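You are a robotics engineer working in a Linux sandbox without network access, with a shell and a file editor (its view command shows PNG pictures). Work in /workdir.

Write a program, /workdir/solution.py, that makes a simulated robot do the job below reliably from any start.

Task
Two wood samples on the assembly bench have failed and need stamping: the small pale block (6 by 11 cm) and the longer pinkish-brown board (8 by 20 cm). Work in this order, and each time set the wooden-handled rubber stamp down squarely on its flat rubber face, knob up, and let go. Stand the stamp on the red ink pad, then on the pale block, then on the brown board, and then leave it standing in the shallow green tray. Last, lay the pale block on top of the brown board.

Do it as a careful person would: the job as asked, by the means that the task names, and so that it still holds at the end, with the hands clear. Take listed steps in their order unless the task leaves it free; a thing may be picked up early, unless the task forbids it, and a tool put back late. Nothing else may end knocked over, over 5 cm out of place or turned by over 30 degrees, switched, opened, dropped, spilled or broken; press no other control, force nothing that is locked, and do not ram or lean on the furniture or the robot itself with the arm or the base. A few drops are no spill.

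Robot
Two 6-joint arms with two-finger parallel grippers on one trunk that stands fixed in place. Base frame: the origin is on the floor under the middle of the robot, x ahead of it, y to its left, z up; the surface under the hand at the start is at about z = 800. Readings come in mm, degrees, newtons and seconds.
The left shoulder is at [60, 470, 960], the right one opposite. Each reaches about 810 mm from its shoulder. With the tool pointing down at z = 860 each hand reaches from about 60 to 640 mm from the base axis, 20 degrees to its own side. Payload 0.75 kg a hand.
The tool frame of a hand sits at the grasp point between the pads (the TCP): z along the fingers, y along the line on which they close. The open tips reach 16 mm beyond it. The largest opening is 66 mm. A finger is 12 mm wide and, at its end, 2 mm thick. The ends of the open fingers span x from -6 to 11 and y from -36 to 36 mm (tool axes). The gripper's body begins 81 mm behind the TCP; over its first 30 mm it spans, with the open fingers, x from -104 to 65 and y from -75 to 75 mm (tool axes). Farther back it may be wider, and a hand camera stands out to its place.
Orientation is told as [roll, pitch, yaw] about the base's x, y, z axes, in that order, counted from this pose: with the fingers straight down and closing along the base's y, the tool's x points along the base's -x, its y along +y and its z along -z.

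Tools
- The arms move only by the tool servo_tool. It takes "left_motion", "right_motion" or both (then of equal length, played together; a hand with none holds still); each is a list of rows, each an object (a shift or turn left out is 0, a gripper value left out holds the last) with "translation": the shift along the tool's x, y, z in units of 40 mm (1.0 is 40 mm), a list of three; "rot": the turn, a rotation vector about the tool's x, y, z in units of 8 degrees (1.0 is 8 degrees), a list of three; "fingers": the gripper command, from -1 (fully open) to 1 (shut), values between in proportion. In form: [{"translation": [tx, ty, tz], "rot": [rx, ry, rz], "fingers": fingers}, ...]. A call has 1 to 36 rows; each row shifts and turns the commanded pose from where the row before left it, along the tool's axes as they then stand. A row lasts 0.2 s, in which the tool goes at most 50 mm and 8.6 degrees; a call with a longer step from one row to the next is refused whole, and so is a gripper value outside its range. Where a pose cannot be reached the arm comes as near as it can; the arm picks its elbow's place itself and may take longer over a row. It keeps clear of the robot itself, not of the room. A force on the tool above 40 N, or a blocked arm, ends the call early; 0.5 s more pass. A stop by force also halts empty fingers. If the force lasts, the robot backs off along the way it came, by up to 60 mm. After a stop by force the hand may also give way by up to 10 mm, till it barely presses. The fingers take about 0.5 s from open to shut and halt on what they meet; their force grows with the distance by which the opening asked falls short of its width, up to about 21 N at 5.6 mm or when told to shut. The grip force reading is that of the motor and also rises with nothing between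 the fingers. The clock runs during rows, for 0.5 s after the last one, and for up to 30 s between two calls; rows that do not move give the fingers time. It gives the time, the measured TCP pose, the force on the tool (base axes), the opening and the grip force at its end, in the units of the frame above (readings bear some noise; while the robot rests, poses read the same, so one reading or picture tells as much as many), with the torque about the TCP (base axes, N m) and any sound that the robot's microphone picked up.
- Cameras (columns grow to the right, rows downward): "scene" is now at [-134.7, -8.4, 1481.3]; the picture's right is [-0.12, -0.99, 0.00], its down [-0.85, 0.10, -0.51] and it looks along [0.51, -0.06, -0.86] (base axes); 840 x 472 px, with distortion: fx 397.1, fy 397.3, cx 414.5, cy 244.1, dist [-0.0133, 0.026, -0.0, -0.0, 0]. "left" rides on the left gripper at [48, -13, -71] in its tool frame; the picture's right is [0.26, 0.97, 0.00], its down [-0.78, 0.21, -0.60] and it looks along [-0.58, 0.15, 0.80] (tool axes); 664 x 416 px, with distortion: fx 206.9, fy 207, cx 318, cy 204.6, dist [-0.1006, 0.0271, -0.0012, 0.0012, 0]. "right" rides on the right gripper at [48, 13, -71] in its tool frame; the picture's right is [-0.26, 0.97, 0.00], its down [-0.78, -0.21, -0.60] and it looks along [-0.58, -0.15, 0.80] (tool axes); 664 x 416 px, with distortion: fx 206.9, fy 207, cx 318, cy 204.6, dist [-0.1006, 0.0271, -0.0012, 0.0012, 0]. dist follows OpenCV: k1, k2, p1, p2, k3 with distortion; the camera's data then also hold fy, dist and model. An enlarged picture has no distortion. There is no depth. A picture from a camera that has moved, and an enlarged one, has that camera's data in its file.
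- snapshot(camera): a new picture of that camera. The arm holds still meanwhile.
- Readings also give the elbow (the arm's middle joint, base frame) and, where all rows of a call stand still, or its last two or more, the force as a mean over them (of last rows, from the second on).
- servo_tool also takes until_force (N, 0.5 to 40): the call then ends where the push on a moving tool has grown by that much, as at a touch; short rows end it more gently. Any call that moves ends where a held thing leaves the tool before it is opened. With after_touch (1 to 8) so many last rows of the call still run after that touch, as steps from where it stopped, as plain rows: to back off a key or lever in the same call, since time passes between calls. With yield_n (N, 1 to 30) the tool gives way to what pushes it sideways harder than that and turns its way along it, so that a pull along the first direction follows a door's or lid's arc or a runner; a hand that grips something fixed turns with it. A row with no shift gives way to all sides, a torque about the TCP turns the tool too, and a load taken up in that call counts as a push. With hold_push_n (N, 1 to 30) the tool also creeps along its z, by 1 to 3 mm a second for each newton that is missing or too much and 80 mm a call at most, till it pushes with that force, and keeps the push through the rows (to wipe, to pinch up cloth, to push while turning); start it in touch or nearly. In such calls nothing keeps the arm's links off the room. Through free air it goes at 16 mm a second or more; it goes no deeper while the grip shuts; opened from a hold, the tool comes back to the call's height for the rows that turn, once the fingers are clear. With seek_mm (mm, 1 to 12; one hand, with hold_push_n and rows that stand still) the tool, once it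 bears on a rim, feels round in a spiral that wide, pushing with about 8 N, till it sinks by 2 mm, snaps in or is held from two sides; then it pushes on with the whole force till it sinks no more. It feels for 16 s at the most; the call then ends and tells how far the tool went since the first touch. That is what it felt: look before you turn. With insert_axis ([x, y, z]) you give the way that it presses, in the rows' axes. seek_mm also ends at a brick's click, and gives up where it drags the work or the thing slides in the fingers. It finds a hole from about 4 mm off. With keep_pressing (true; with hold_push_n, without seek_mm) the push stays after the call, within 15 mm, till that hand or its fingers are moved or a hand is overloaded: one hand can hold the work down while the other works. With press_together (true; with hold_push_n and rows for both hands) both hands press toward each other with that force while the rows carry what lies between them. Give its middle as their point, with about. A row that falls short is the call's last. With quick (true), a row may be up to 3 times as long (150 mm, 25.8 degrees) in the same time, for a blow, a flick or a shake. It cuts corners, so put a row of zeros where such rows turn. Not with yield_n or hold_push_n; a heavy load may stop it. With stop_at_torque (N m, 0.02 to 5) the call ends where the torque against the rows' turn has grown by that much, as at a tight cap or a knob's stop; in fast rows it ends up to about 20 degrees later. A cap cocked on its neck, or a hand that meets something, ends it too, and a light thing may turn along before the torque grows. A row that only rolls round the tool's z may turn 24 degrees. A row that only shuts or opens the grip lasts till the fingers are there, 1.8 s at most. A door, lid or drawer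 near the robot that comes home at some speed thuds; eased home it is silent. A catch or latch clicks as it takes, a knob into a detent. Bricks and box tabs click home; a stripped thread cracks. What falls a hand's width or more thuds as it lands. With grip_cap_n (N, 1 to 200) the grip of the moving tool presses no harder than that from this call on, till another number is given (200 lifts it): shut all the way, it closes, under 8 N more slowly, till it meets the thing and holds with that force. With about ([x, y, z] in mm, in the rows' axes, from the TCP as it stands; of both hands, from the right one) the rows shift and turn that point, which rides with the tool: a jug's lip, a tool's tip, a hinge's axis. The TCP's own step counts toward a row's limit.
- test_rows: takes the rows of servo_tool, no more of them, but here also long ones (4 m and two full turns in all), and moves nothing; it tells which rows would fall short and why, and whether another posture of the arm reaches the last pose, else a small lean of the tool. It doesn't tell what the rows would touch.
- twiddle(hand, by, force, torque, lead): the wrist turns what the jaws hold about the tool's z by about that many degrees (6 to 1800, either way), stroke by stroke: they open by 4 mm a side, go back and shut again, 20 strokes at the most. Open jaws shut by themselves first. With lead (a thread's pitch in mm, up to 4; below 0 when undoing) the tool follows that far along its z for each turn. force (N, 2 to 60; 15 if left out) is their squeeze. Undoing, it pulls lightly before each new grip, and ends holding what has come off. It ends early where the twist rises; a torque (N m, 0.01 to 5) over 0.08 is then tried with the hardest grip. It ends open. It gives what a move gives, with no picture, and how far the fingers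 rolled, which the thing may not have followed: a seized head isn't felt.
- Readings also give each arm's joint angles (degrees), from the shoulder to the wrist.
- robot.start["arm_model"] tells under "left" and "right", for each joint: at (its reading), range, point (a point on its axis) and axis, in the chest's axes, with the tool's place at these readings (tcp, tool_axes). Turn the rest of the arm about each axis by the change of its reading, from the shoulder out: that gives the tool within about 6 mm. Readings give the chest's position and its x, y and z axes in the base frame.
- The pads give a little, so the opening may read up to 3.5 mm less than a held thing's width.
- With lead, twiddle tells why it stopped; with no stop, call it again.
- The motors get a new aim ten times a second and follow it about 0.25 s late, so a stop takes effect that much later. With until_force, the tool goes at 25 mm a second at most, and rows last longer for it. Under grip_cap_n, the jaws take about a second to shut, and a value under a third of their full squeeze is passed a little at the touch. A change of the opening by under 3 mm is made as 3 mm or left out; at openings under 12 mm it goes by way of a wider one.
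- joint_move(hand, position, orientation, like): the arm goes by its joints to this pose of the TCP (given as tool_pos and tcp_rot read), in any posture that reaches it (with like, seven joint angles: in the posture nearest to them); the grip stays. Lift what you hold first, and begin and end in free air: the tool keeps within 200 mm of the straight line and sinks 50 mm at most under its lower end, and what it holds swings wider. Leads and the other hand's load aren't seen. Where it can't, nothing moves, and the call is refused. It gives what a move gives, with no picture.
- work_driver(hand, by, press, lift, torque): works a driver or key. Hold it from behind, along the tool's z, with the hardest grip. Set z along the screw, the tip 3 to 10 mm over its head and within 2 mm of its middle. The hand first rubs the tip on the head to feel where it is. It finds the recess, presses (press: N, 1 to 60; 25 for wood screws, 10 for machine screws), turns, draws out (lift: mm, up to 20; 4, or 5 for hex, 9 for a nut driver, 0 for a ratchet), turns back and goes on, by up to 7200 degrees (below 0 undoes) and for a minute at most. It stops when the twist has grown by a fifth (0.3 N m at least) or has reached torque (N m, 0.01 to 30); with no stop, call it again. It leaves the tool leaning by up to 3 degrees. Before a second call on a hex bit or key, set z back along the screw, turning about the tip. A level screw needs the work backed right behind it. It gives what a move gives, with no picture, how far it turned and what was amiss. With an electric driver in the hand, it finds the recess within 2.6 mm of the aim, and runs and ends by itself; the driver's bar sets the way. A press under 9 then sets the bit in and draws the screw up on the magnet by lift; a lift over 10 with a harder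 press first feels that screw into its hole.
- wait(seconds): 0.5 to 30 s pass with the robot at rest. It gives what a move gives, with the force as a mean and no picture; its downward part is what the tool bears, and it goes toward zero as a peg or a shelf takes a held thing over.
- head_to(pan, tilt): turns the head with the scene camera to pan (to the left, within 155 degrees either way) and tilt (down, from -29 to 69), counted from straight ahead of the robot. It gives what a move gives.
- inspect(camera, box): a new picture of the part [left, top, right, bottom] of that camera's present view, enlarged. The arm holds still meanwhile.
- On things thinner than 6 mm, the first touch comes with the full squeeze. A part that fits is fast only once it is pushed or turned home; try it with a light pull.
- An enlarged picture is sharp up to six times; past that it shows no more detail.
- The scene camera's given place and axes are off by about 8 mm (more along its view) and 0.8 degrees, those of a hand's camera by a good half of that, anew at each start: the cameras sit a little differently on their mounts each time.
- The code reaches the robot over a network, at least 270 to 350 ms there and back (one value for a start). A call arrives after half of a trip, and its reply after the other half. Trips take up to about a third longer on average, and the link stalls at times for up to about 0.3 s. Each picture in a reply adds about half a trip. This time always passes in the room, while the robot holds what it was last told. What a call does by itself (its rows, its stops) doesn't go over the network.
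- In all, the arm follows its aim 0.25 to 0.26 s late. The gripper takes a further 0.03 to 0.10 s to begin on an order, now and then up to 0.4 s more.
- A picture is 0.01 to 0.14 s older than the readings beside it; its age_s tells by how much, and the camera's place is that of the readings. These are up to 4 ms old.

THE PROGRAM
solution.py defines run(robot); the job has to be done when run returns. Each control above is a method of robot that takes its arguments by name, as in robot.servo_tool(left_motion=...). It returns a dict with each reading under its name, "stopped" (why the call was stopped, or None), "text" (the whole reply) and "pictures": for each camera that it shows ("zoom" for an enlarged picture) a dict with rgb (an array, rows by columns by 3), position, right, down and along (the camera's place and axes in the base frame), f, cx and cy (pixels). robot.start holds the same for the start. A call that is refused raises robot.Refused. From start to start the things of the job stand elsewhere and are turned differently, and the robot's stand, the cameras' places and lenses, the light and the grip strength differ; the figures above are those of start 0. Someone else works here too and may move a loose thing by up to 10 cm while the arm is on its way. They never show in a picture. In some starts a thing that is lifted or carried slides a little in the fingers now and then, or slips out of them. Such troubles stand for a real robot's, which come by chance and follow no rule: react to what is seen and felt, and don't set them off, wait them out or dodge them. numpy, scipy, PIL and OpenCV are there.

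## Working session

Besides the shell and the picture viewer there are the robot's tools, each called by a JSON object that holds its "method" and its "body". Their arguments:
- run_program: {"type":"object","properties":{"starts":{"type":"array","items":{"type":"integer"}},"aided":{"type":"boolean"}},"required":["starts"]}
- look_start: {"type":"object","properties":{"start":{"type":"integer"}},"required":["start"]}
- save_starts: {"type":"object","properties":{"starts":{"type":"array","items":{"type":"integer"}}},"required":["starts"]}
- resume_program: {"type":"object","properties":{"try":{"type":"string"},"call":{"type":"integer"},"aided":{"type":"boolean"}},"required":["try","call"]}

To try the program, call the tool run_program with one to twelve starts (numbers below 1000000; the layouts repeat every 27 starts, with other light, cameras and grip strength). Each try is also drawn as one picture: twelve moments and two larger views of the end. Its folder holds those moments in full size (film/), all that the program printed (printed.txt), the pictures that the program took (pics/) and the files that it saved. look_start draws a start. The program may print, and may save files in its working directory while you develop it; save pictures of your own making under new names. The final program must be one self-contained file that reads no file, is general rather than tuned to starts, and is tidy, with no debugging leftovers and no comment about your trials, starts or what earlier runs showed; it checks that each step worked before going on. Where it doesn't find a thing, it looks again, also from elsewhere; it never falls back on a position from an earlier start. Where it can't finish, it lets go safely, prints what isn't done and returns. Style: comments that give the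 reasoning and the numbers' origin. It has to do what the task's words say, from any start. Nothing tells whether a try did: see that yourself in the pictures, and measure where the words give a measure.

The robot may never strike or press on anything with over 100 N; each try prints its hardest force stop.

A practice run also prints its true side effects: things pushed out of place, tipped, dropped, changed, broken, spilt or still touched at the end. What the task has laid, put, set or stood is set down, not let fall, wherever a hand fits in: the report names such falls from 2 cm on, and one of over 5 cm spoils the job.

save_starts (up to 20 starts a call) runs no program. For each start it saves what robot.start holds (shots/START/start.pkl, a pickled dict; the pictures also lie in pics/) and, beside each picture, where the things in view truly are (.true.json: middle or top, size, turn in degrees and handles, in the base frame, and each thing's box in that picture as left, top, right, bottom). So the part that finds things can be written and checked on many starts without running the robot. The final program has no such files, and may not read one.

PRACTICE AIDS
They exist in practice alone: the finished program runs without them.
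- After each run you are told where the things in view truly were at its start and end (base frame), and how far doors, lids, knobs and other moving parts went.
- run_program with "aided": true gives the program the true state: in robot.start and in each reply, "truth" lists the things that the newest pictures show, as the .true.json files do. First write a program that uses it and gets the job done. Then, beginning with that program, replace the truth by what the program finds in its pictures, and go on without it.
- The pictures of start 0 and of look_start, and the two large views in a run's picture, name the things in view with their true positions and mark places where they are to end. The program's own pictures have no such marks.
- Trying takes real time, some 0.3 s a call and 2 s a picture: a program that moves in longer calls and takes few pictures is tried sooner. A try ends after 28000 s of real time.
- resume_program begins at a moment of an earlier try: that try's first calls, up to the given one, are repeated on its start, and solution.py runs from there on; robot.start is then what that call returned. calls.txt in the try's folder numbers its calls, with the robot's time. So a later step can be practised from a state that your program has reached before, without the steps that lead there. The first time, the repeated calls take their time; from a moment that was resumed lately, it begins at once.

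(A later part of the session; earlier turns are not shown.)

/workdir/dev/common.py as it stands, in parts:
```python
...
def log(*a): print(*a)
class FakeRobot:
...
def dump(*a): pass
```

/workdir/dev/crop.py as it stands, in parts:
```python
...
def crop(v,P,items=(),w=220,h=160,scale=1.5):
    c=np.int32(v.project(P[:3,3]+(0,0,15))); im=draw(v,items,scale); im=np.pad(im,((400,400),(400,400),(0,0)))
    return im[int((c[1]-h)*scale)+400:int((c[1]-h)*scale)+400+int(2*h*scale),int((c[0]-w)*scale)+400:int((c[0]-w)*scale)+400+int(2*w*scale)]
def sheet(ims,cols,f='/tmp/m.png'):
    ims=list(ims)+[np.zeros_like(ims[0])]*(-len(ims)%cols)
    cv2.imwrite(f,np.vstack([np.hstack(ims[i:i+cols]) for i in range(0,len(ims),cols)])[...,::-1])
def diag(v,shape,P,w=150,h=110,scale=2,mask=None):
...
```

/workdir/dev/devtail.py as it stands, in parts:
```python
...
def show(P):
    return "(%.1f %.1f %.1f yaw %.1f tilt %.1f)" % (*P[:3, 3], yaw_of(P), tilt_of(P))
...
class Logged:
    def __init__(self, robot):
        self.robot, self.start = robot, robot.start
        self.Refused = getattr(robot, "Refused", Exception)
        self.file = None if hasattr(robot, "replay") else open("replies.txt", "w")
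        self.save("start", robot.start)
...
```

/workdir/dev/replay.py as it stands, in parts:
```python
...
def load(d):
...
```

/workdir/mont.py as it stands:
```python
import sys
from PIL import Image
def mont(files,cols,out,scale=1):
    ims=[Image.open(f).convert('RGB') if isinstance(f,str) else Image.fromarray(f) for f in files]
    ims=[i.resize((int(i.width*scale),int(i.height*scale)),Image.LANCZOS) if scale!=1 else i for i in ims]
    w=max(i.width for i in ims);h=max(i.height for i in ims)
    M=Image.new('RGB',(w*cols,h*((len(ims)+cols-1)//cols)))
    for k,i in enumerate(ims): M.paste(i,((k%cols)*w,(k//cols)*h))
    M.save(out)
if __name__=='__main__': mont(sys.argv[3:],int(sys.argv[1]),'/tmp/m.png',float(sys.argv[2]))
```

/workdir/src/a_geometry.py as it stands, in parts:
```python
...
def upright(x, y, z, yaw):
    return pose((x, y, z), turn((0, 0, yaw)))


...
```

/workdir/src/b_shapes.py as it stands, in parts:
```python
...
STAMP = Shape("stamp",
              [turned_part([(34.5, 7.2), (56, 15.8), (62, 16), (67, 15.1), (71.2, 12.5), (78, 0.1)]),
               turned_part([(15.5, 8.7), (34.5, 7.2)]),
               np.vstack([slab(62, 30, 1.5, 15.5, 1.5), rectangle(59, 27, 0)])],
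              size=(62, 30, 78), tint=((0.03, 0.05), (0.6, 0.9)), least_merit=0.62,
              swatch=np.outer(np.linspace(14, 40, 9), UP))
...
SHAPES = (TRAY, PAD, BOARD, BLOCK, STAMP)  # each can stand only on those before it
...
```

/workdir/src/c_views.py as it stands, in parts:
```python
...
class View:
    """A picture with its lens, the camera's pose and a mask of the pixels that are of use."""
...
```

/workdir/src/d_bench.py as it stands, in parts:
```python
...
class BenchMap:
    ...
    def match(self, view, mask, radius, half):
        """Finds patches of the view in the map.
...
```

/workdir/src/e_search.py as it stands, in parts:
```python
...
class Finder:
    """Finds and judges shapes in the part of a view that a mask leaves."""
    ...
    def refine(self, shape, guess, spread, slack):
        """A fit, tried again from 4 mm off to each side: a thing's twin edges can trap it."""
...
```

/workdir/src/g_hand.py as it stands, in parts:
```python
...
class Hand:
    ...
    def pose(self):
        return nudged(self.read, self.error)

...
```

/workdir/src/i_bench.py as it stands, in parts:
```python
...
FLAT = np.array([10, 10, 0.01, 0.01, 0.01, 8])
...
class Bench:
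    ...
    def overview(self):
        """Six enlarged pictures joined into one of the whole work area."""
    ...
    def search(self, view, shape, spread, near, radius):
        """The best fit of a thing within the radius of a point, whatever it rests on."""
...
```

View /workdir/runs/012_start106/d18.jpg

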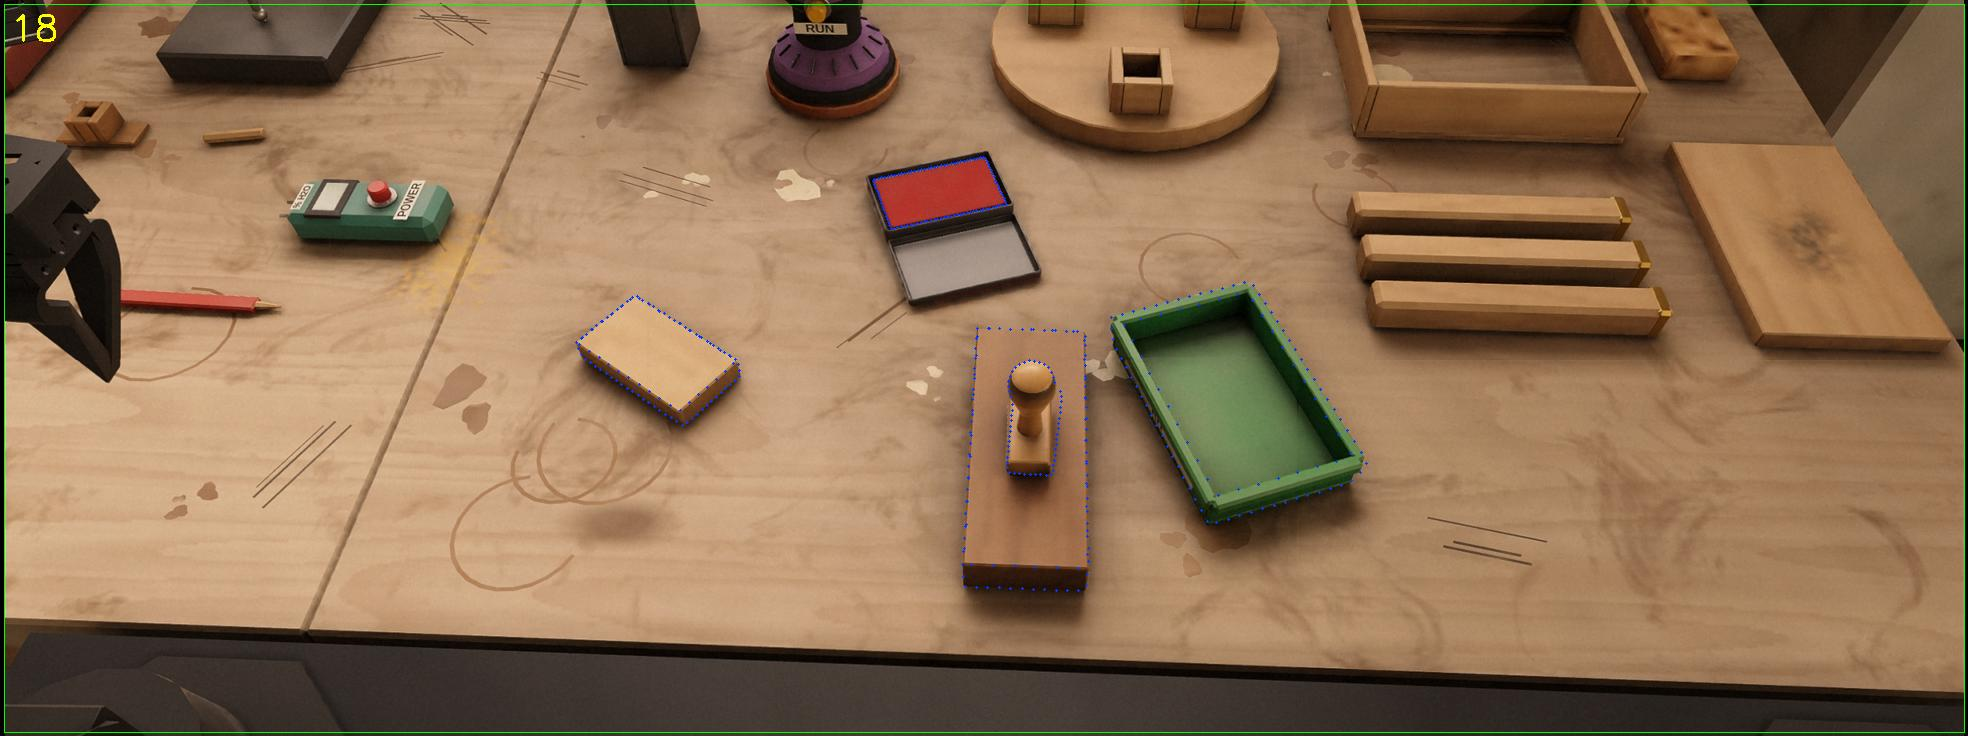

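```bash
cd /workdir && for s in 107 127 128; do echo == $s; grep -E '^(survey stamp|room|plan|TROUBLE|level|mount)|check|gap' runs/012_start$s/log.txt | cut -c1-120; done; cat dev/replay.py dev/common.py; ls runs/012_start106 runs/012_start106/pics | head -80
```

```text
== 107
mount left [-2.  -2.4  1.7 -0.2  0.   0.3] 1.0
mount right [-3.4 -1.2  1.3  0.   0.  -0. ] 1.0
survey stamp (462.6 129.4 827.1 yaw -172.7 tilt 110.1) 0.79 1.00
level 2 [ 0.   0.  16.5  0.2  0.1 -0. ] [np.float64(-16.50685510954486), np.float64(-16.43957063373159)]
survey stamp (480.6 134.0 800.0 yaw 9.9 tilt 0.0) 0.89 1.00
room None -inf
plan stamp ink pad left 1.7 (480.7 134.0 864.0 yaw 174.9 tilt 145.0) (612.2 115.0 878.0 yaw 166.8 tilt 145.0)
  check ink pad [ 0.3  0.  -0.   0.  -0.   0.1] 0.98 0.63
  gap 0.8076529734452151 [-1.2  1.  -0.8  0.2  0.4 -0.1]
  check ink pad [ 0.2  0.2 -0.   0.  -0.   0.2] 0.96 0.45
survey stamp (612.4 113.7 814.0 yaw 2.0 tilt 0.0) 0.89 1.00
room ink pad 12.54382466602765
room None -230.22020114429324
plan stamp pale block left 1.9 (612.6 113.6 878.0 yaw 167.0 tilt 145.0) (358.2 86.7 882.0 yaw 163.0 tilt 145.0)
  check pale block [-0.   0.1 -0.   0.  -0.   0.1] 0.96 0.34
  gap 0.7181903457335466 [-1.1  1.6 -0.7  0.5  0.5  0.2]
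  check pale block [-0.2  0.1 -0.   0.  -0.  -0. ] 0.96 0.20
survey stamp (357.7 85.0 818.0 yaw -1.4 tilt 0.0) 0.93 1.00
room pale block 12.894900552048938
room None -inf
plan stamp brown board left 0.6 (357.9 84.0 881.9 yaw 103.6 tilt 155.0) (413.3 -29.2 893.9 yaw 104.6 tilt 155.0)
  check brown board [-0.  -0.1  0.  -0.  -0.  -0.1] 0.99 0.65
  gap 0.17899131867568485 [-0.1  0.6 -0.2  0.3  0.1 -0.1]
  check brown board [-0.  -0.1  0.  -0.  -0.  -0.1] 0.99 0.60
survey stamp (413.2 -27.2 830.0 yaw -1.5 tilt 0.0) 0.89 1.00
room brown board 23.507324973213443
room None -inf
plan stamp green tray right 0.2 (413.7 -26.4 893.9 yaw -121.5 tilt 155.0) (529.1 -183.6 867.9 yaw -124.1 tilt 155.0)
  check green tray [ 0.1  0.2  0.   0.  -0.   0.2] 0.94 0.83
  gap -0.4541318169584656 [-1.2  0.4  0.5  0.1  0.4  0.3]
  check green tray [ 0.1  1.1  0.   0.  -0.  -0. ] 0.84 0.68
survey stamp (528.3 -185.2 804.0 yaw -4.7 tilt 0.0) 0.85 1.00
room green tray 30.90863237554437
room None -inf
plan pale block brown board left 5.2 (357.7 86.8 821.8 yaw 178.0 tilt 160.0) (412.7 -28.2 851.8 yaw 179.6 tilt 160.0)
TROUBLE the left arm stopped: stopped in row 5 (left hand): the held thing left the tool; the commanded pose is now the 
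survey stamp (528.3 -185.2 804.0 yaw -4.7 tilt 0.0) 0.85 1.00
room None -inf
plan pale block brown board left 6.7 (345.2 85.6 821.8 yaw 178.3 tilt 160.0) (400.7 -28.1 851.8 yaw 179.6 tilt 160.0)
  check brown board [-0.1  0.   0.  -0.  -0.  -0.1] 0.99 0.38
  gap 0.650920961596853 [-0.8  1.  -0.7 -0.1 -0.1 -0.3]
  check brown board [ 0.   0.1  0.  -0.  -0.  -0. ] 0.99 0.35
survey stamp (528.3 -185.2 804.0 yaw -4.7 tilt 0.0) 0.86 1.00
room brown board 8.885110376340727
== 127
mount left [-6.4  1.8  3.7 -0.1  0.   0.2] 1.0
mount right [-11.9  -2.    4.9   0.2   0.   -0.2] 1.0
survey stamp (454.9 -17.4 800.0 yaw 167.6 tilt 0.0) 0.83 1.00
level 2 [ 0.   0.  11.   0.   0.1  0. ] [np.float64(-13.158748574088918), np.float64(-8.878471629871001)]
survey stamp (463.5 -17.5 800.0 yaw 166.7 tilt 0.0) 0.87 1.00
room None -inf
plan stamp ink pad right 3.3 (463.0 -17.7 864.0 yaw -163.3 tilt 137.0) (582.7 -47.4 878.0 yaw -152.1 tilt 137.0)
  check ink pad [ 0.2  0.1 -0.   0.  -0.   0.1] 0.98 0.63
  gap 1.011360824125859 [-0.5  0.  -1.  -0.2  0.3  0.3]
  check ink pad [ 0.2  0.1 -0.   0.  -0.   0.1] 0.94 0.29
survey stamp (584.0 -47.7 814.0 yaw 178.1 tilt 0.0) 0.93 1.00
room ink pad 13.461486501805487
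room None -158.34104884280947
plan stamp pale block right 6.1 (583.7 -48.1 878.0 yaw -121.9 tilt 137.0) (452.0 83.7 882.0 yaw -149.1 tilt 137.0)
  check pale block [ 0.2 -0.1  0.  -0.  -0.  -0. ] 0.96 0.46
  gap 1.254632802537003 [-0.3 -0.2 -1.3 -0.1 -0.  -0.1]
  check pale block [ 0.1  0.   0.  -0.  -0.  -0. ] 0.95 0.23
survey stamp (452.9 83.8 818.0 yaw 152.1 tilt 0.0) 0.91 1.00
room pale block 14.260695521680951
room None -inf
plan stamp brown board left 2.4 (452.9 83.6 882.0 yaw 92.1 tilt 145.0) (403.8 -96.6 894.0 yaw 119.8 tilt 145.0)
  check brown board [-0.5 -0.1 -0.  -0.   0.  -0.1] 0.95 0.51
  gap 0.08715116461064554 [-1.9  1.6 -0.1  0.8  0.5 -0.2]
  check brown board [-0.4 -0.1 -0.  -0.   0.  -0.1] 0.92 0.45
survey stamp (406.1 -96.4 830.0 yaw 179.2 tilt 0.0) 0.92 1.00
room brown board 24.511613998166087
room None -inf
plan stamp green tray right 0.2 (407.4 -95.1 893.6 yaw -135.8 tilt 165.0) (552.3 -234.4 867.6 yaw -138.0 tilt 165.0)
  check green tray [ 0.1  0.  -0.   0.   0.   0.1] 0.91 0.79
  gap 0.9154408076612981 [-2.4 -1.  -0.9 -0.4  0.6  0.1]
  check green tray [ 0.2  0.9 -0.   0.   0.   0.3] 0.92 0.65
survey stamp (554.4 -235.1 804.0 yaw 176.1 tilt 0.0) 0.90 1.00
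room green tray 30.97300686007093
room None -inf
plan pale block None left 2.4 (453.6 83.4 820.7 yaw 150.9 tilt 170.0) (431.2 40.7 820.7 yaw -150.0 tilt 170.0)
  gap 2.908538311565394 [-3.9  1.3 -2.9  0.1  1.   0.4]
survey stamp (554.4 -235.1 804.0 yaw 176.0 tilt 0.0) 0.89 1.00
room None -inf
plan pale block brown board right 5.2 (433.2 38.2 822.4 yaw -149.5 tilt 150.0) (401.8 -96.5 852.4 yaw 179.8 tilt 150.0)
  check brown board [-0.3  0.2 -0.  -0.  -0.  -0. ] 0.99 0.38
  gap 0.8387540254750547 [-0.5  0.  -0.8  0.   0.   0.1]
  check brown board [-0.2  0.2 -0.  -0.  -0.  -0. ] 0.99 0.33
survey stamp (554.4 -235.1 804.0 yaw 176.1 tilt 0.0) 0.89 1.00
room brown board 9.450910847347597
== 128
mount left [-2.9 -4.6  2.4 -0.1  0.   0.2] 1.0
mount right [ 8.9  0.9 -2.7 -0.1 -0.1  0.1] 0.99
survey stamp (482.6 -95.1 800.0 yaw 25.0 tilt 0.0) 0.94 1.00
level 2 [ 0.   0.  -4.5 -0.2  0.1 -0. ] [np.float64(4.106976209374011), np.float64(4.917034974767603)]
survey stamp (477.1 -96.9 800.0 yaw 24.5 tilt 0.0) 0.91 1.00
room None -inf
plan stamp ink pad right 1.4 (477.0 -96.7 864.0 yaw -80.5 tilt 145.0) (578.7 -132.1 878.0 yaw -172.3 tilt 145.0)
  check ink pad [ 0.3  0.1 -0.   0.  -0.   0.1] 0.95 0.72
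  gap 0.4584624802344024 [-1.  -0.9 -0.5  0.   0.3 -0.7]
  check ink pad [ 0.1  0.3 -0.   0.  -0.  -0.1] 0.95 0.54
survey stamp (581.6 -131.5 814.0 yaw -66.5 tilt 0.0) 0.96 1.00
room ink pad 9.511507218109507
room None -315.3163680057809
plan stamp pale block right 2.6 (581.6 -131.4 878.0 yaw -111.5 tilt 145.0) (340.1 106.3 882.0 yaw -156.8 tilt 145.0)
  check pale block [-0.1  0.   0.   0.  -0.   0.1] 0.98 0.35
  gap -0.2882402814145735 [-2.  -1.5  0.3 -0.7  0.7  0.1]
  check pale block [-0.1  0.1  0.   0.  -0.   0. ] 0.95 0.15
survey stamp (341.0 107.5 818.0 yaw -113.1 tilt 0.0) 0.90 1.00
room pale block 13.749247501669856
room None -inf
plan stamp brown board right 1.4 (341.1 107.6 882.0 yaw -128.1 tilt 145.0) (412.7 -187.8 894.0 yaw 168.7 tilt 145.0)
  check brown board [ 0.7  0.2 -0.  -0.  -0.   0.2] 0.90 0.50
  gap 0.14622203005239953 [-1.3 -0.1 -0.1  0.1  0.5 -0.2]
  check brown board [ 0.7  0.2 -0.  -0.  -0.   0.1] 0.92 0.45
survey stamp (415.5 -187.0 830.0 yaw -174.5 tilt 0.0) 0.84 1.00
room brown board 23.456409887772494
room None -inf
plan stamp green tray right 0.2 (417.0 -185.9 893.6 yaw -144.5 tilt 165.0) (527.2 -305.8 867.6 yaw -155.4 tilt 165.0)
  check green tray [-0.   0.2 -0.   0.   0.   0.1] 0.85 0.80
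  gap -0.3203392694344984 [-0.4 -0.4  0.3 -0.1  0.  -0.1]
  check green tray [-0.1  0.5 -0.   0.   0.   0.2] 0.86 0.67
survey stamp (528.6 -304.8 804.0 yaw 173.6 tilt 0.0) 0.93 1.00
room green tray 29.555685400537705
room None -inf
plan pale block brown board right 3.8 (335.4 94.9 821.8 yaw -111.8 tilt 160.0) (400.4 -188.6 851.8 yaw -176.3 tilt 160.0
TROUBLE a finger came down on the pale block
survey stamp (528.6 -304.8 804.0 yaw 173.7 tilt 0.0) 0.91 1.00
room None -inf
plan pale block brown board right 6.1 (339.2 104.5 822.4 yaw -111.8 tilt 150.0) (410.7 -187.9 852.4 yaw -176.3 tilt 150.
  check brown board [ 0.5  0.2 -0.  -0.  -0.   0. ] 0.90 0.36
  gap 0.8345858417054615 [-0.5 -0.4 -0.8 -0.4  0.3  0.4]
  check brown board [ 0.5  0.2 -0.  -0.  -0.  -0. ] 0.96 0.32
survey stamp (528.7 -304.9 804.0 yaw 173.7 tilt 0.0) 0.93 1.00
room brown board 9.658858646231653
import sys,pickle,os,runpy
def load(d):
    import json; out=[(n,{},r) for n,r in map(json.loads,open(f'/workdir/runs/{d}/replies.txt'))]
    import glob; from PIL import Image; import numpy as np
    files=sorted(glob.glob(f'/workdir/runs/{d}/pics/*.png'),key=lambda f:int(os.path.basename(f).split('_')[0])); rd=lambda f:np.array(Image.open(f).convert('RGB'))
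    for c,p in out[0][2]['pictures'].items(): p['rgb']=rd(f'/workdir/runs/{d}/pics/000_{c}.png')
    files=[f for f in files if not os.path.basename(f).startswith('000')]
    for n,k,r in out[1:]:
        for c,p in r['pictures'].items():
            f=files.pop(0); assert f.endswith(c+'.png'),(f,c); p['rgb']=rd(f)
    return out
class Replay:
    replay=True
    class Refused(Exception): pass
    def __init__(s,L): s.L=L; s.start=L[0][2]; s.i=0
    def __getattr__(s,name):
        def call(**k):
            s.i+=1
            if s.i>=len(s.L) or s.L[s.i][0]!=name: print('REPLAY ENDS at',s.i,name); sys.exit()
            return s.L[s.i][2]
        return call
if __name__=='__main__':
    L=load(sys.argv[1]); os.makedirs('/tmp/rp',exist_ok=True); os.chdir('/tmp/rp')
    runpy.run_path('/workdir/solution.py')['run'](Replay(L))
import glob,pickle,time,sys,json,os
sys.path.insert(0,'/workdir')
from mont import mont
for f in sorted(glob.glob('/workdir/src/*.py')): exec(compile(open(f).read(),f,'exec'))
np.set_printoptions(precision=2,suppress=True,linewidth=160)
def draw(view,items,scale=1,im=None):
    im=cv2.resize(view.rgb,None,fx=scale,fy=scale,interpolation=cv2.INTER_CUBIC) if im is None else im
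    for shape,P in items:
        pts,_=outline(shape,apply(inverse(P),view.eye),160)
        for u in view.project(apply(P,pts)): cv2.circle(im,tuple(np.int32((u+.5)*scale)),1,(0,60,255),-1)
    return im
def toolpose(r,h): return pose(r[h+'_tool_pos'],Rotation.from_euler('xyz',r[h+'_tcp_rot'],degrees=True).as_matrix()@DOWN)
SH={'rubber stamp':STAMP,'ink pad':PAD,'ash test piece':BLOCK,'walnut sample board':BOARD,'kit tray':TRAY}
def truth(things):
    T={}
    for t in things:
        if t['name'] in SH and ('top' in t or t['name']!='ink pad') and ('centre' in t or 'top' in t):
            p=t.get('centre',t.get('top')); T[SH[t['name']]]=upright(p[0],p[1],800,t['yaw'])
    return T
def layout(s): return truth([t for k in (s%27,s%27+27) for f in glob.glob(f'/workdir/shots/{k}/pics/*.true.json') for t in json.load(open(f))['things']])
def log(*a): print(*a)
class FakeRobot:
    def __init__(s,start): s.start=start
def show(P): return "(%.1f %.1f %.1f yaw %.1f tilt %.1f)" % (*P[:3, 3], yaw_of(P), tilt_of(P))
def dump(*a): pass
runs/012_start106:
calls.txt
d01.jpg
d02.jpg
d03.jpg
d04.jpg
d05.jpg
d06.jpg
d07.jpg
d08.jpg
d09.jpg
d10.jpg
d11.jpg
d12.jpg
d13.jpg
d14.jpg
d15.jpg
d16.jpg
d17.jpg
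d18.jpg
d19.jpg
d20.jpg
d21.jpg
d22.jpg
film
film.png
log.txt
pics
printed.txt
solution.py

runs/012_start106/pics:
000_left.json
000_left.png
000_right.json
000_right.png
000_scene.json
000_scene.png
006_left.json
006_left.png
007_right.json
007_right.png
008_zoom.json
008_zoom.png
009_zoom.json
009_zoom.png
011_zoom.json
011_zoom.png
012_zoom.json
012_zoom.png
013_zoom.json
013_zoom.png
014_zoom.json
014_zoom.png
019_left.json
019_left.png
022_left.json
022_left.png
025_left.json
025_left.png
030_zoom.json
030_zoom.png
031_left.json
031_left.png
033_left.json
033_left.png
040_zoom.json
040_zoom.png
048_zoom.json
048_zoom.png
049_zoom.json
049_zoom.png
050_zoom.json
050_zoom.png
051_zoom.json
051_zoom.png
052_zoom.json
052_zoom.png
053_zoom.json
053_zoom.png
```

```bash
cd /workdir && awk '/plan pale block/{f=1} f' runs/012_start128/log.txt | cut -c1-200 | head -60; tail -5 runs/012_start128/calls.txt
```

```text
plan pale block brown board right 3.8 (335.4 94.9 821.8 yaw -111.8 tilt 160.0) (400.4 -188.6 851.8 yaw -176.3 tilt 160.0)
   move right 12 miss [ 2.2 -1.7  4.   1.2  0.2  0.1] head [ 1.   1.  -1.  -0.9 -1.  -1. ] sag [-0.3 -0.2 -0.3  0.6 -0.1 -0.5]
   move right 7 miss [-0.7  0.7  2.9  0.3 -0.1  0.1] head [ 1.  1. -1.  1.  1. -1.] sag [-0.2 -0.4 -0.3  0.6 -0.1 -0.5]
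   move right 4 miss [-0.8 -0.4 -0.4  0.1 -0.1 -0. ] head [ 1.  1.  1.  1. -1. -1.] sag [-0.1 -0.6  0.2  0.5 -0.6 -0.4]
  look right True error [-11.1  10.6  -0.4  -2.   -1.7   3.4] q [62.2 39.5 67.9  2.6 51.  -3. ]
  sight pale block [ 0.1 -0.2  0.3 -0.3  0.1 -0.3] 0.98 1.00
  dump 24
   FORCE [-12.1, -22.0, -0.2]
   move right 4 miss [ 0.4 -0.   0.8  0.   0.3  0. ] head [-1.  1. -1.  1.  1. -1.] sag [-0.2 -0.6 -0.   0.9 -0.3 -0.6]
  look right True error [-11.8  11.3  -0.9  -2.1  -1.8   3.5] q [61.7 48.7 57.6  3.8 53.1 -4.1]
  sight pale block [ 0.1  0.1 -0.5  0.4 -0.2  0.2] 0.92 0.97
  dump 25
  grasp miss [-0.6 -1.6 -0.7]
   FORCE [11.9, 22.4, -3.2]
   move right 1 miss [-0.6 -0.   4.9  0.1 -0.4 -0.3] head [-1. -1.  1.  1. -1. -1.] sag [ 0.  -1.2  0.3  0.2 -0.2  0.2]
   FORCE [13.1, 23.0, -5.1]
   move right 1 miss [-0.6  2.3  4.8  0.5  0.   0.2] head [ 1.  -1.   1.  -1.  -0.2  1. ] sag [ 0.1 -1.5 -0.1  0.5 -0.  -0. ]
   move right 1 miss [ 1.4 -0.4 -1.3  0.2 -0.1 -0.2] head [ 1. -1. -1.  1.  1. -1.] sag [-0.  -1.5  0.2  0.5 -0.6  0. ]
   move right 1 miss [ 0.7 -0.5  0.4 -0.4  0.2  0.1] head [-1.  -1.   1.   1.  -1.  -0.5] sag [-0.1 -1.2 -0.5  0.5  0.3 -0.1]
  look right True error [-12.2  11.   -1.   -2.1  -1.7   3.4] q [61.5 48.  59.1  4.5 51.4 -4.8]
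  sight pale block [ 0.   0.1 -0.   0.1  0.   0. ] 0.91 0.97
  dump 26
  grasp miss [-1.2 -1.  -0.1]
   FORCE [-13.5, -22.7, 1.6]
   move right 3 miss [ -2.4  -3.3 -10.   -1.    0.3  -0.1] head [-1.  1. -1.  1. -1. -1.] sag [-0.  -0.7  0.3  0.3  0.   0.1]
   lower 20.2 behind 10.0
   move right 1 miss [ 0.8  0.5 -0.3  0.2 -0.2 -0. ] head [0. 0. 0. 0. 0. 0.] sag [-0.2 -1.2 -0.4  0.4 -0.1 -0.1]
TROUBLE a finger came down on the pale block
   FORCE [12.9, 23.3, -2.2]
   move right 5 miss [-0.4  0.6 -0.5  0.2 -0.2 -0. ] head [-1.  -1.   1.  -1.   1.   0.1] sag [-0.  -1.3 -0.1  0.4 -0.2 -0. ]
   move right 3 miss [-0.3 -0.5 -0.7  0.   0.1 -0.1] head [-1. -1. -1. -1.  1.  1.] sag [-0.1 -1.5  0.3  0.5 -0.5  0. ]
   move right 12 miss [ 4.7 -0.6 -7.  -1.5  0.9 -0.1] head [-1. -1.  1.  1.  1.  1.] sag [-0.6  0.3 -0.2  0.2 -0.2 -0.5]
   move right 8 miss [ 0.   0.3 -0.  -0.7  0.6 -0.4] head [-1. -1. -1. -1.  1. -1.] sag [ 0.3  0.7 -0.4 -0.5  0.2  0.7]
survey stamp (528.6 -304.8 804.0 yaw 173.7 tilt 0.0) 0.91 1.00
survey pale block (339.9 106.3 800.0 yaw 68.2 tilt 0.0) 0.99 1.00
survey brown board (412.6 -187.8 800.0 yaw 3.7 tilt 0.0) 1.00 1.00
survey ink pad (578.7 -132.0 800.0 yaw 112.5 tilt 0.0) 0.97 1.00
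survey green tray (525.4 -306.5 800.0 yaw 174.5 tilt 0.0) 0.80 1.00
  dump 27
room None -inf
plan pale block brown board right 6.1 (339.2 104.5 822.4 yaw -111.8 tilt 150.0) (410.7 -187.9 852.4 yaw -176.3 tilt 150.0)
   move right 12 miss [-1.4  0.5  4.2  1.1  0.2  0.3] head [ 1.  1. -1. -1. -1. -1.] sag [ 0.1 -0.  -0.3  0.4 -0.   0.1]
   move right 8 miss [ 1.9 -1.   4.4  0.4 -0.5  0.2] head [ 1.  1. -1.  1.  1. -1.] sag [-0.1 -0.5 -0.1  0.4 -0.3 -0.4]
   move right 5 miss [-0.8 -0.3  0.4  0.2 -0.1 -0.1] head [-1.  1.  1.  1. -1. -1.] sag [-0.  -0.8  0.4  0.4 -0.8 -0.2]
  look right True error [-12.9  11.4  -1.2  -2.   -1.7   3.6] q [61.  36.7 76.8  7.1 36.  -7.9]
  sight pale block [ 0.  -0.1  0.2 -0.3  0.1 -0.4] 1.00 1.00
  dump 28
   move right 4 miss [-1.4  1.2  0.  -0.2  0.2 -0.1] head [ 1.  1. -1. -1.  1.  1.] sag [ 0.1 -0.6 -0.1  0.3 -0.2  0.2]
   move right 1 miss [-0.5 -0.7  0.   0.1  0.3  0. ] head [ 1.  1. -1. -1.  1.  1.] sag [ 0.  -0.7  0.2  0.8 -0.3 -0.2]
  look right True error [-13.5  11.9  -1.4  -2.   -1.8   3.7] q [61.6 45.1 67.   5.3 37.3 -5.4]
  sight pale block [-0.  -0.6 -0.1  0.4 -0.   0.2] 0.96 0.71
  dump 29
  grasp miss [ 0.4 -1.  -0.6]
   move right 3 miss [ 1.5 -0.6 -0.  -0.2 -0.3  0.3] head [-1.  1.  1.  1. -1. -1.] sag [-0.1 -0.7  0.1  0.6 -0.2 -0.5]
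   lower 10.4 behind 0.0
   move right 2 miss [-0.   1.1  2.3  0.3  0.2 -0.3] head [-1.  1.  1. -1. -1. -1.] sag [-0.  -0.8 -0.1  0.8 -0.1 -0.2]
   lower 2.9 behind 0.0
   move right 1 miss [-0.   0.2 -0.1  0.  -0.1  0. ] head [-0.6  1.   1.   1.  -1.   1. ] sag [-0.  -0.8 -0.1  0.7 -0.2 -0.2]
   lower 0.1 behind 0.1
  width 59.2
199 295.8 s inspect
200 296.2 s inspect
201 296.7 s inspect
202 297.2 s inspect
203 297.7 s inspect
```

```bash
cd /workdir && cat dev/crop.py; cat > dev/mos.py <<'EOF'
# mosaics of the surveys of a run, with the logged corrections and poses
import re
exec(open('/workdir/dev/common.py').read())
import importlib.util
spec=importlib.util.spec_from_file_location('replay','/workdir/dev/replay.py'); rp=importlib.util.module_from_spec(spec); spec.loader.exec_module(rp)
def surveys(run):
    L=rp.load(run); txt=open(f'/workdir/runs/{run}/log.txt').read()
    corr=np.array(re.search(r'level \d \[([^\]]*)\]',txt).group(1).split(),float)
    names={s.name:s for s in SHAPES}; found=[]; cur={}
    for l in txt.splitlines():
        m=re.match(r'survey (.*) \((\S+) (\S+) (\S+) yaw (\S+) tilt (\S+)\)',l)
        if m:
            cur[names[m.group(1)]]=upright(*map(float,m.groups()[1:5]))
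            if m.group(1)=='green tray' and len(cur)==5: found.append(cur); cur={}
    views=[]; i=0
    while i<len(L):
        if all(i+k<len(L) and L[i+k][0]=='inspect' for k in range(6)) and (i+6>=len(L) or L[i+6][0]!='inspect' or True):
            b=Bench(FakeRobot(L[0][2])); b.correction=corr; it=iter(L[i:i+6]); b.enlarged=lambda m:next(it)[2]['pictures']['zoom']
            views.append(b.overview()); i+=6
        else: i+=1
    return list(zip(views,found[1:]))
if __name__=='__main__':
    os.makedirs('/tmp/ms',exist_ok=True)
    for run in sys.argv[1:]:
        for n,(v,T) in enumerate(surveys(run)):
            pickle.dump((dict(rgb=v.rgb,position=v.eye,right=v.pose[:3,0],down=v.pose[:3,1],along=v.pose[:3,2],f=v.focal[0],cx=v.centre[0],cy=v.centre[1]),{s.name:P for s,P in T.items()}),open(f'/tmp/ms/{run[-3:]}_{n}.pkl','wb'))
EOF
python3 dev/mos.py 012_start106 012_start107 012_start127 012_start128; ls /tmp/ms /tmp/ds | head -80
```

```text
exec(open('/workdir/dev/common.py').read())
def mview(s,n):
    D=pickle.load(open(f'/tmp/ds/{s}.pkl','rb'))[n]; P=D['pose']
    v=View(dict(rgb=cv2.imread(f'/tmp/ds/{s}_{n:02d}.png')[...,::-1],position=P[:3,3],right=P[:3,0],down=P[:3,1],along=P[:3,2],f=1500.,cx=1230,cy=460))
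    return v,{sh:upright(*D['things'][sh.name][:4]) for sh in SHAPES}
def crop(v,P,items=(),w=220,h=160,scale=1.5):
    c=np.int32(v.project(P[:3,3]+(0,0,15))); im=draw(v,items,scale); im=np.pad(im,((400,400),(400,400),(0,0)))
    return im[int((c[1]-h)*scale)+400:int((c[1]-h)*scale)+400+int(2*h*scale),int((c[0]-w)*scale)+400:int((c[0]-w)*scale)+400+int(2*w*scale)]
def sheet(ims,cols,f='/tmp/m.png'):
    ims=list(ims)+[np.zeros_like(ims[0])]*(-len(ims)%cols)
    cv2.imwrite(f,np.vstack([np.hstack(ims[i:i+cols]) for i in range(0,len(ims),cols)])[...,::-1])
def diag(v,shape,P,w=150,h=110,scale=2,mask=None):
    pts,dirs=outline(shape,apply(inverse(P),v.eye),200); pts=apply(P,pts); px=v.project(pts); n=v.normals(pts,dirs@P[:3,:3].T)
    off,st=v.edges_near(px,n,3); ra=v.runs_across(px+off[:,None]*n,n)
    c=np.int32(v.project(P[:3,3]+(0,0,shape.corners[:,2].max()/2))); im=np.pad(v.rgb,((300,300),(300,300),(0,0)))[c[1]-h+300:c[1]+h+300,c[0]-w+300:c[0]+w+300]
    im=cv2.resize(im,None,fx=scale,fy=scale,interpolation=cv2.INTER_CUBIC)
    for u,o,s,r,k in zip(px,off,st,ra,n):
        col=(255,255,0) if s<=EDGE_STRENGTH else (255,0,0) if abs(o)>=1.5 else (255,0,255) if not r else (0,80,255)
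        a=np.int32((u-c+(w,h)+.5)*scale); cv2.circle(im,tuple(a),1 if col[0]==0 else 2,col,-1)
    return im
/tmp/ds:
100.pkl
100_00.png
100_01.png
100_02.png
100_03.png
100_04.png
100_05.png
100_06.png
100_07.png
100_08.png
100_09.png
100_10.png
100_11.png
100_12.png
100_13.png
100_14.png
101.pkl
101_00.png
101_01.png
101_02.png
101_03.png
101_04.png
101_05.png
101_06.png
101_07.png
101_08.png
102.pkl
102_00.png
102_01.png
102_02.png
102_03.png
102_04.png
102_05.png
103.pkl
103_00.png
103_01.png
103_02.png
103_03.png
103_04.png
103_05.png
103_06.png
103_07.png
103_08.png
103_09.png
103_10.png
103_11.png
103_12.png
103_13.png
103_14.png
103_15.png
104.pkl
104_00.png
104_01.png
104_02.png
104_03.png
104_04.png
104_05.png
104_06.png
104_07.png
104_08.png
105.pkl
105_00.png
105_01.png
105_02.png
105_03.png
105_04.png
105_05.png
105_06.png
105_07.png
105_08.png
106.pkl
106_00.png
106_01.png
106_02.png
106_03.png
106_04.png
106_05.png
106_06.png
106_07.pngTraceback (most recent call last):
  File "/workdir/dev/mos.py", line 25, in <module>
    for n,(v,T) in enumerate(surveys(run)):
                             ~~~~~~~^^^^^
  File "/workdir/dev/mos.py", line 7, in surveys
    L=rp.load(run); txt=open(f'/workdir/runs/{run}/log.txt').read()
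  File "/workdir/dev/replay.py", line 3, in load
    import json; out=[(n,{},r) for n,r in map(json.loads,open(f'/workdir/runs/{d}/replies.txt'))]
                                                         ~~~~^^^^^^^^^^^^^^^^^^^^^^^^^^^^^^^^^^
FileNotFoundError: [Errno 2] No such file or directory: '/workdir/runs/012_start106/replies.txt'
```

```bash
cd /workdir && sed -i 's/hasattr(robot, "replay")/type(robot).__name__ == "Replay"/' dev/devtail.py && cat runs/012_start106/pics/008_zoom.json; echo; cat runs/012_start106/pics/019_left.json; echo; head -20 runs/012_start106/calls.txt
```

```text
{"position": [-124.4, 4.4, 1492.7], "right": [0.0537, -0.9986, 0.0], "down": [-0.7757, -0.0417, -0.6297], "along": [0.6288, 0.0338, -0.7768], "f": 1509.8, "cx": 1232.7, "cy": 464.7, "age_s": 0.032}
{"position": [411.7, 195.4, 941.0], "right": [0.9685, -0.2318, -0.0914], "down": [0.0078, -0.338, 0.9411], "along": [-0.249, -0.9121, -0.3255], "f": 206.9, "cx": 318.0, "cy": 204.6, "fy": 207.0, "dist": [-0.1006, 0.0271, -0.0012, 0.0012, 0], "model": "radial", "age_s": 0.032}
1 2.8 s servo_tool
2 6.1 s servo_tool
3 7.5 s servo_tool
4 9.1 s head_to
5 9.4 s snapshot
6 10.1 s snapshot
7 10.7 s inspect
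8 11.2 s inspect
9 11.8 s inspect
10 12.3 s inspect
11 12.9 s inspect
12 13.4 s inspect
13 42.4 s servo_tool
14 44.1 s servo_tool
15 45.7 s servo_tool
16 46.1 s snapshot
17 49.4 s servo_tool
18 49.8 s snapshot
19 52.4 s servo_tool
20 54.2 s servo_tool
```

```bash
cd /workdir && cat > dev/mos.py <<'EOF'
# mosaics of the surveys of a run, with the logged corrections and poses
import re
exec(open('/workdir/dev/crop.py').read())
NAMES={s.name:s for s in SHAPES}
def pic(f):
    return dict(json.load(open(f[:-3]+'json')),rgb=cv2.imread(f)[...,::-1].copy())
def surveys(run):
    txt=open(f'/workdir/runs/{run}/log.txt').read()
    corr=np.array(re.search(r'level \d \[([^\]]*)\]',txt).group(1).split(),float)
    found=[]; cur={}
    for l in txt.splitlines():
        m=re.match(r'survey (.*) \((\S+) (\S+) (\S+) yaw (\S+) tilt (\S+)\)',l)
        if m:
            cur[NAMES[m.group(1)]]=upright(*map(float,m.groups()[1:5]))
            if m.group(1)=='green tray' and len(cur)==5: found.append(cur); cur={}
    F=sorted([f for f in glob.glob(f'/workdir/runs/{run}/pics/*.png')],key=lambda f:int(os.path.basename(f).split('_')[0]))
    views=[]; i=0
    while i<len(F):
        if len(F[i:i+6])==6 and all('zoom' in f for f in F[i:i+6]) and not (i+6<len(F) and 'zoom' in F[i+6] and json.load(open(F[i][:-3]+'json'))['cy']!=json.load(open(F[i+2][:-3]+'json'))['cy']):
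            b=Bench(None); b.correction=corr; it=iter(F[i:i+6]); b.enlarged=lambda m:pic(next(it))
            views.append(b.overview()); i+=6
        else: i+=1
    return list(zip(views,found[1:]))
def ms(name):
    p,T=pickle.load(open(f'/tmp/ms/{name}.pkl','rb')); return View(p),{NAMES[k]:P for k,P in T.items()}
if __name__=='__main__' and sys.argv[0].endswith('mos.py'):
    os.makedirs('/tmp/ms',exist_ok=True)
    for run in sys.argv[1:]:
        for n,(v,T) in enumerate(surveys(run)):
            pickle.dump((dict(rgb=v.rgb,position=v.eye,right=v.pose[:3,0],down=v.pose[:3,1],along=v.pose[:3,2],f=v.focal[0],cx=v.centre[0],cy=v.centre[1]),{s.name:P for s,P in T.items()}),open(f'/tmp/ms/{run[-3:]}_{n}.pkl','wb'))
EOF
python3 dev/mos.py 012_start106 012_start107 012_start127 012_start128; ls /tmp/ms | tr '\n' ' '
cat > /tmp/t.py <<'EOF'
exec(open('/workdir/dev/mos.py').read())
ims=[]
for s in (106,107,127,128):
  for n in range(5):
    v,T=ms(f'{s}_{n}')
    if s==106 and n>=3: T[STAMP]=upright(357,-1,830,0)
    f=Finder(v,v.clear).refine(STAMP,T[STAMP],FLAT,5); print(s,n,show(f.pose),round(f.support,2))
    ims.append(diag(v,STAMP,f.pose,70,95,2.5))
sheet(ims,5)
EOF
python3 /tmp/t.py
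```

```text
106_0.pkl 106_1.pkl 106_2.pkl 106_3.pkl 106_4.pkl 106_5.pkl 106_6.pkl 107_0.pkl 107_1.pkl 107_2.pkl 107_3.pkl 107_4.pkl 107_5.pkl 107_6.pkl 127_0.pkl 127_1.pkl 127_2.pkl 127_3.pkl 127_4.pkl 127_5.pkl 127_6.pkl 128_0.pkl 128_1.pkl 128_2.pkl 128_3.pkl 128_4.pkl 128_5.pkl 128_6.pkl 106 0 (380.2 91.4 800.0 yaw 35.4 tilt 0.0) 0.94
106 1 (619.2 82.3 814.0 yaw 109.7 tilt 0.0) 0.83
106 2 (433.1 275.4 818.0 yaw -125.9 tilt 0.0) 0.88
106 3 (356.3 -1.2 830.0 yaw -0.6 tilt 0.0) 0.69
106 4 (356.3 -1.2 830.0 yaw 0.3 tilt 0.0) 0.7
107 0 (480.1 133.9 800.0 yaw 10.4 tilt 0.0) 0.88
107 1 (611.9 113.5 814.0 yaw 2.0 tilt 0.0) 0.89
107 2 (357.4 84.9 818.0 yaw -1.4 tilt 0.0) 0.93
107 3 (412.8 -27.4 830.0 yaw -1.6 tilt 0.0) 0.88
107 4 (527.9 -185.3 804.0 yaw -4.7 tilt 0.0) 0.87
127 0 (463.6 -17.9 800.0 yaw 166.7 tilt 0.0) 0.87
127 1 (584.1 -48.1 814.0 yaw 178.0 tilt 0.0) 0.93
127 2 (452.9 83.3 818.0 yaw 152.1 tilt 0.0) 0.91
127 3 (406.2 -96.8 830.0 yaw 179.1 tilt 0.0) 0.92
127 4 (554.6 -235.6 804.0 yaw 176.1 tilt 0.0) 0.89
128 0 (476.6 -96.6 800.0 yaw 24.4 tilt 0.0) 0.91
128 1 (581.0 -131.2 814.0 yaw -66.5 tilt 0.0) 0.96
128 2 (340.6 107.7 818.0 yaw -113.1 tilt 0.0) 0.9
128 3 (415.0 -186.7 830.0 yaw -174.5 tilt 0.0) 0.85
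128 4 (527.9 -304.4 804.0 yaw 173.6 tilt 0.0) 0.94
```

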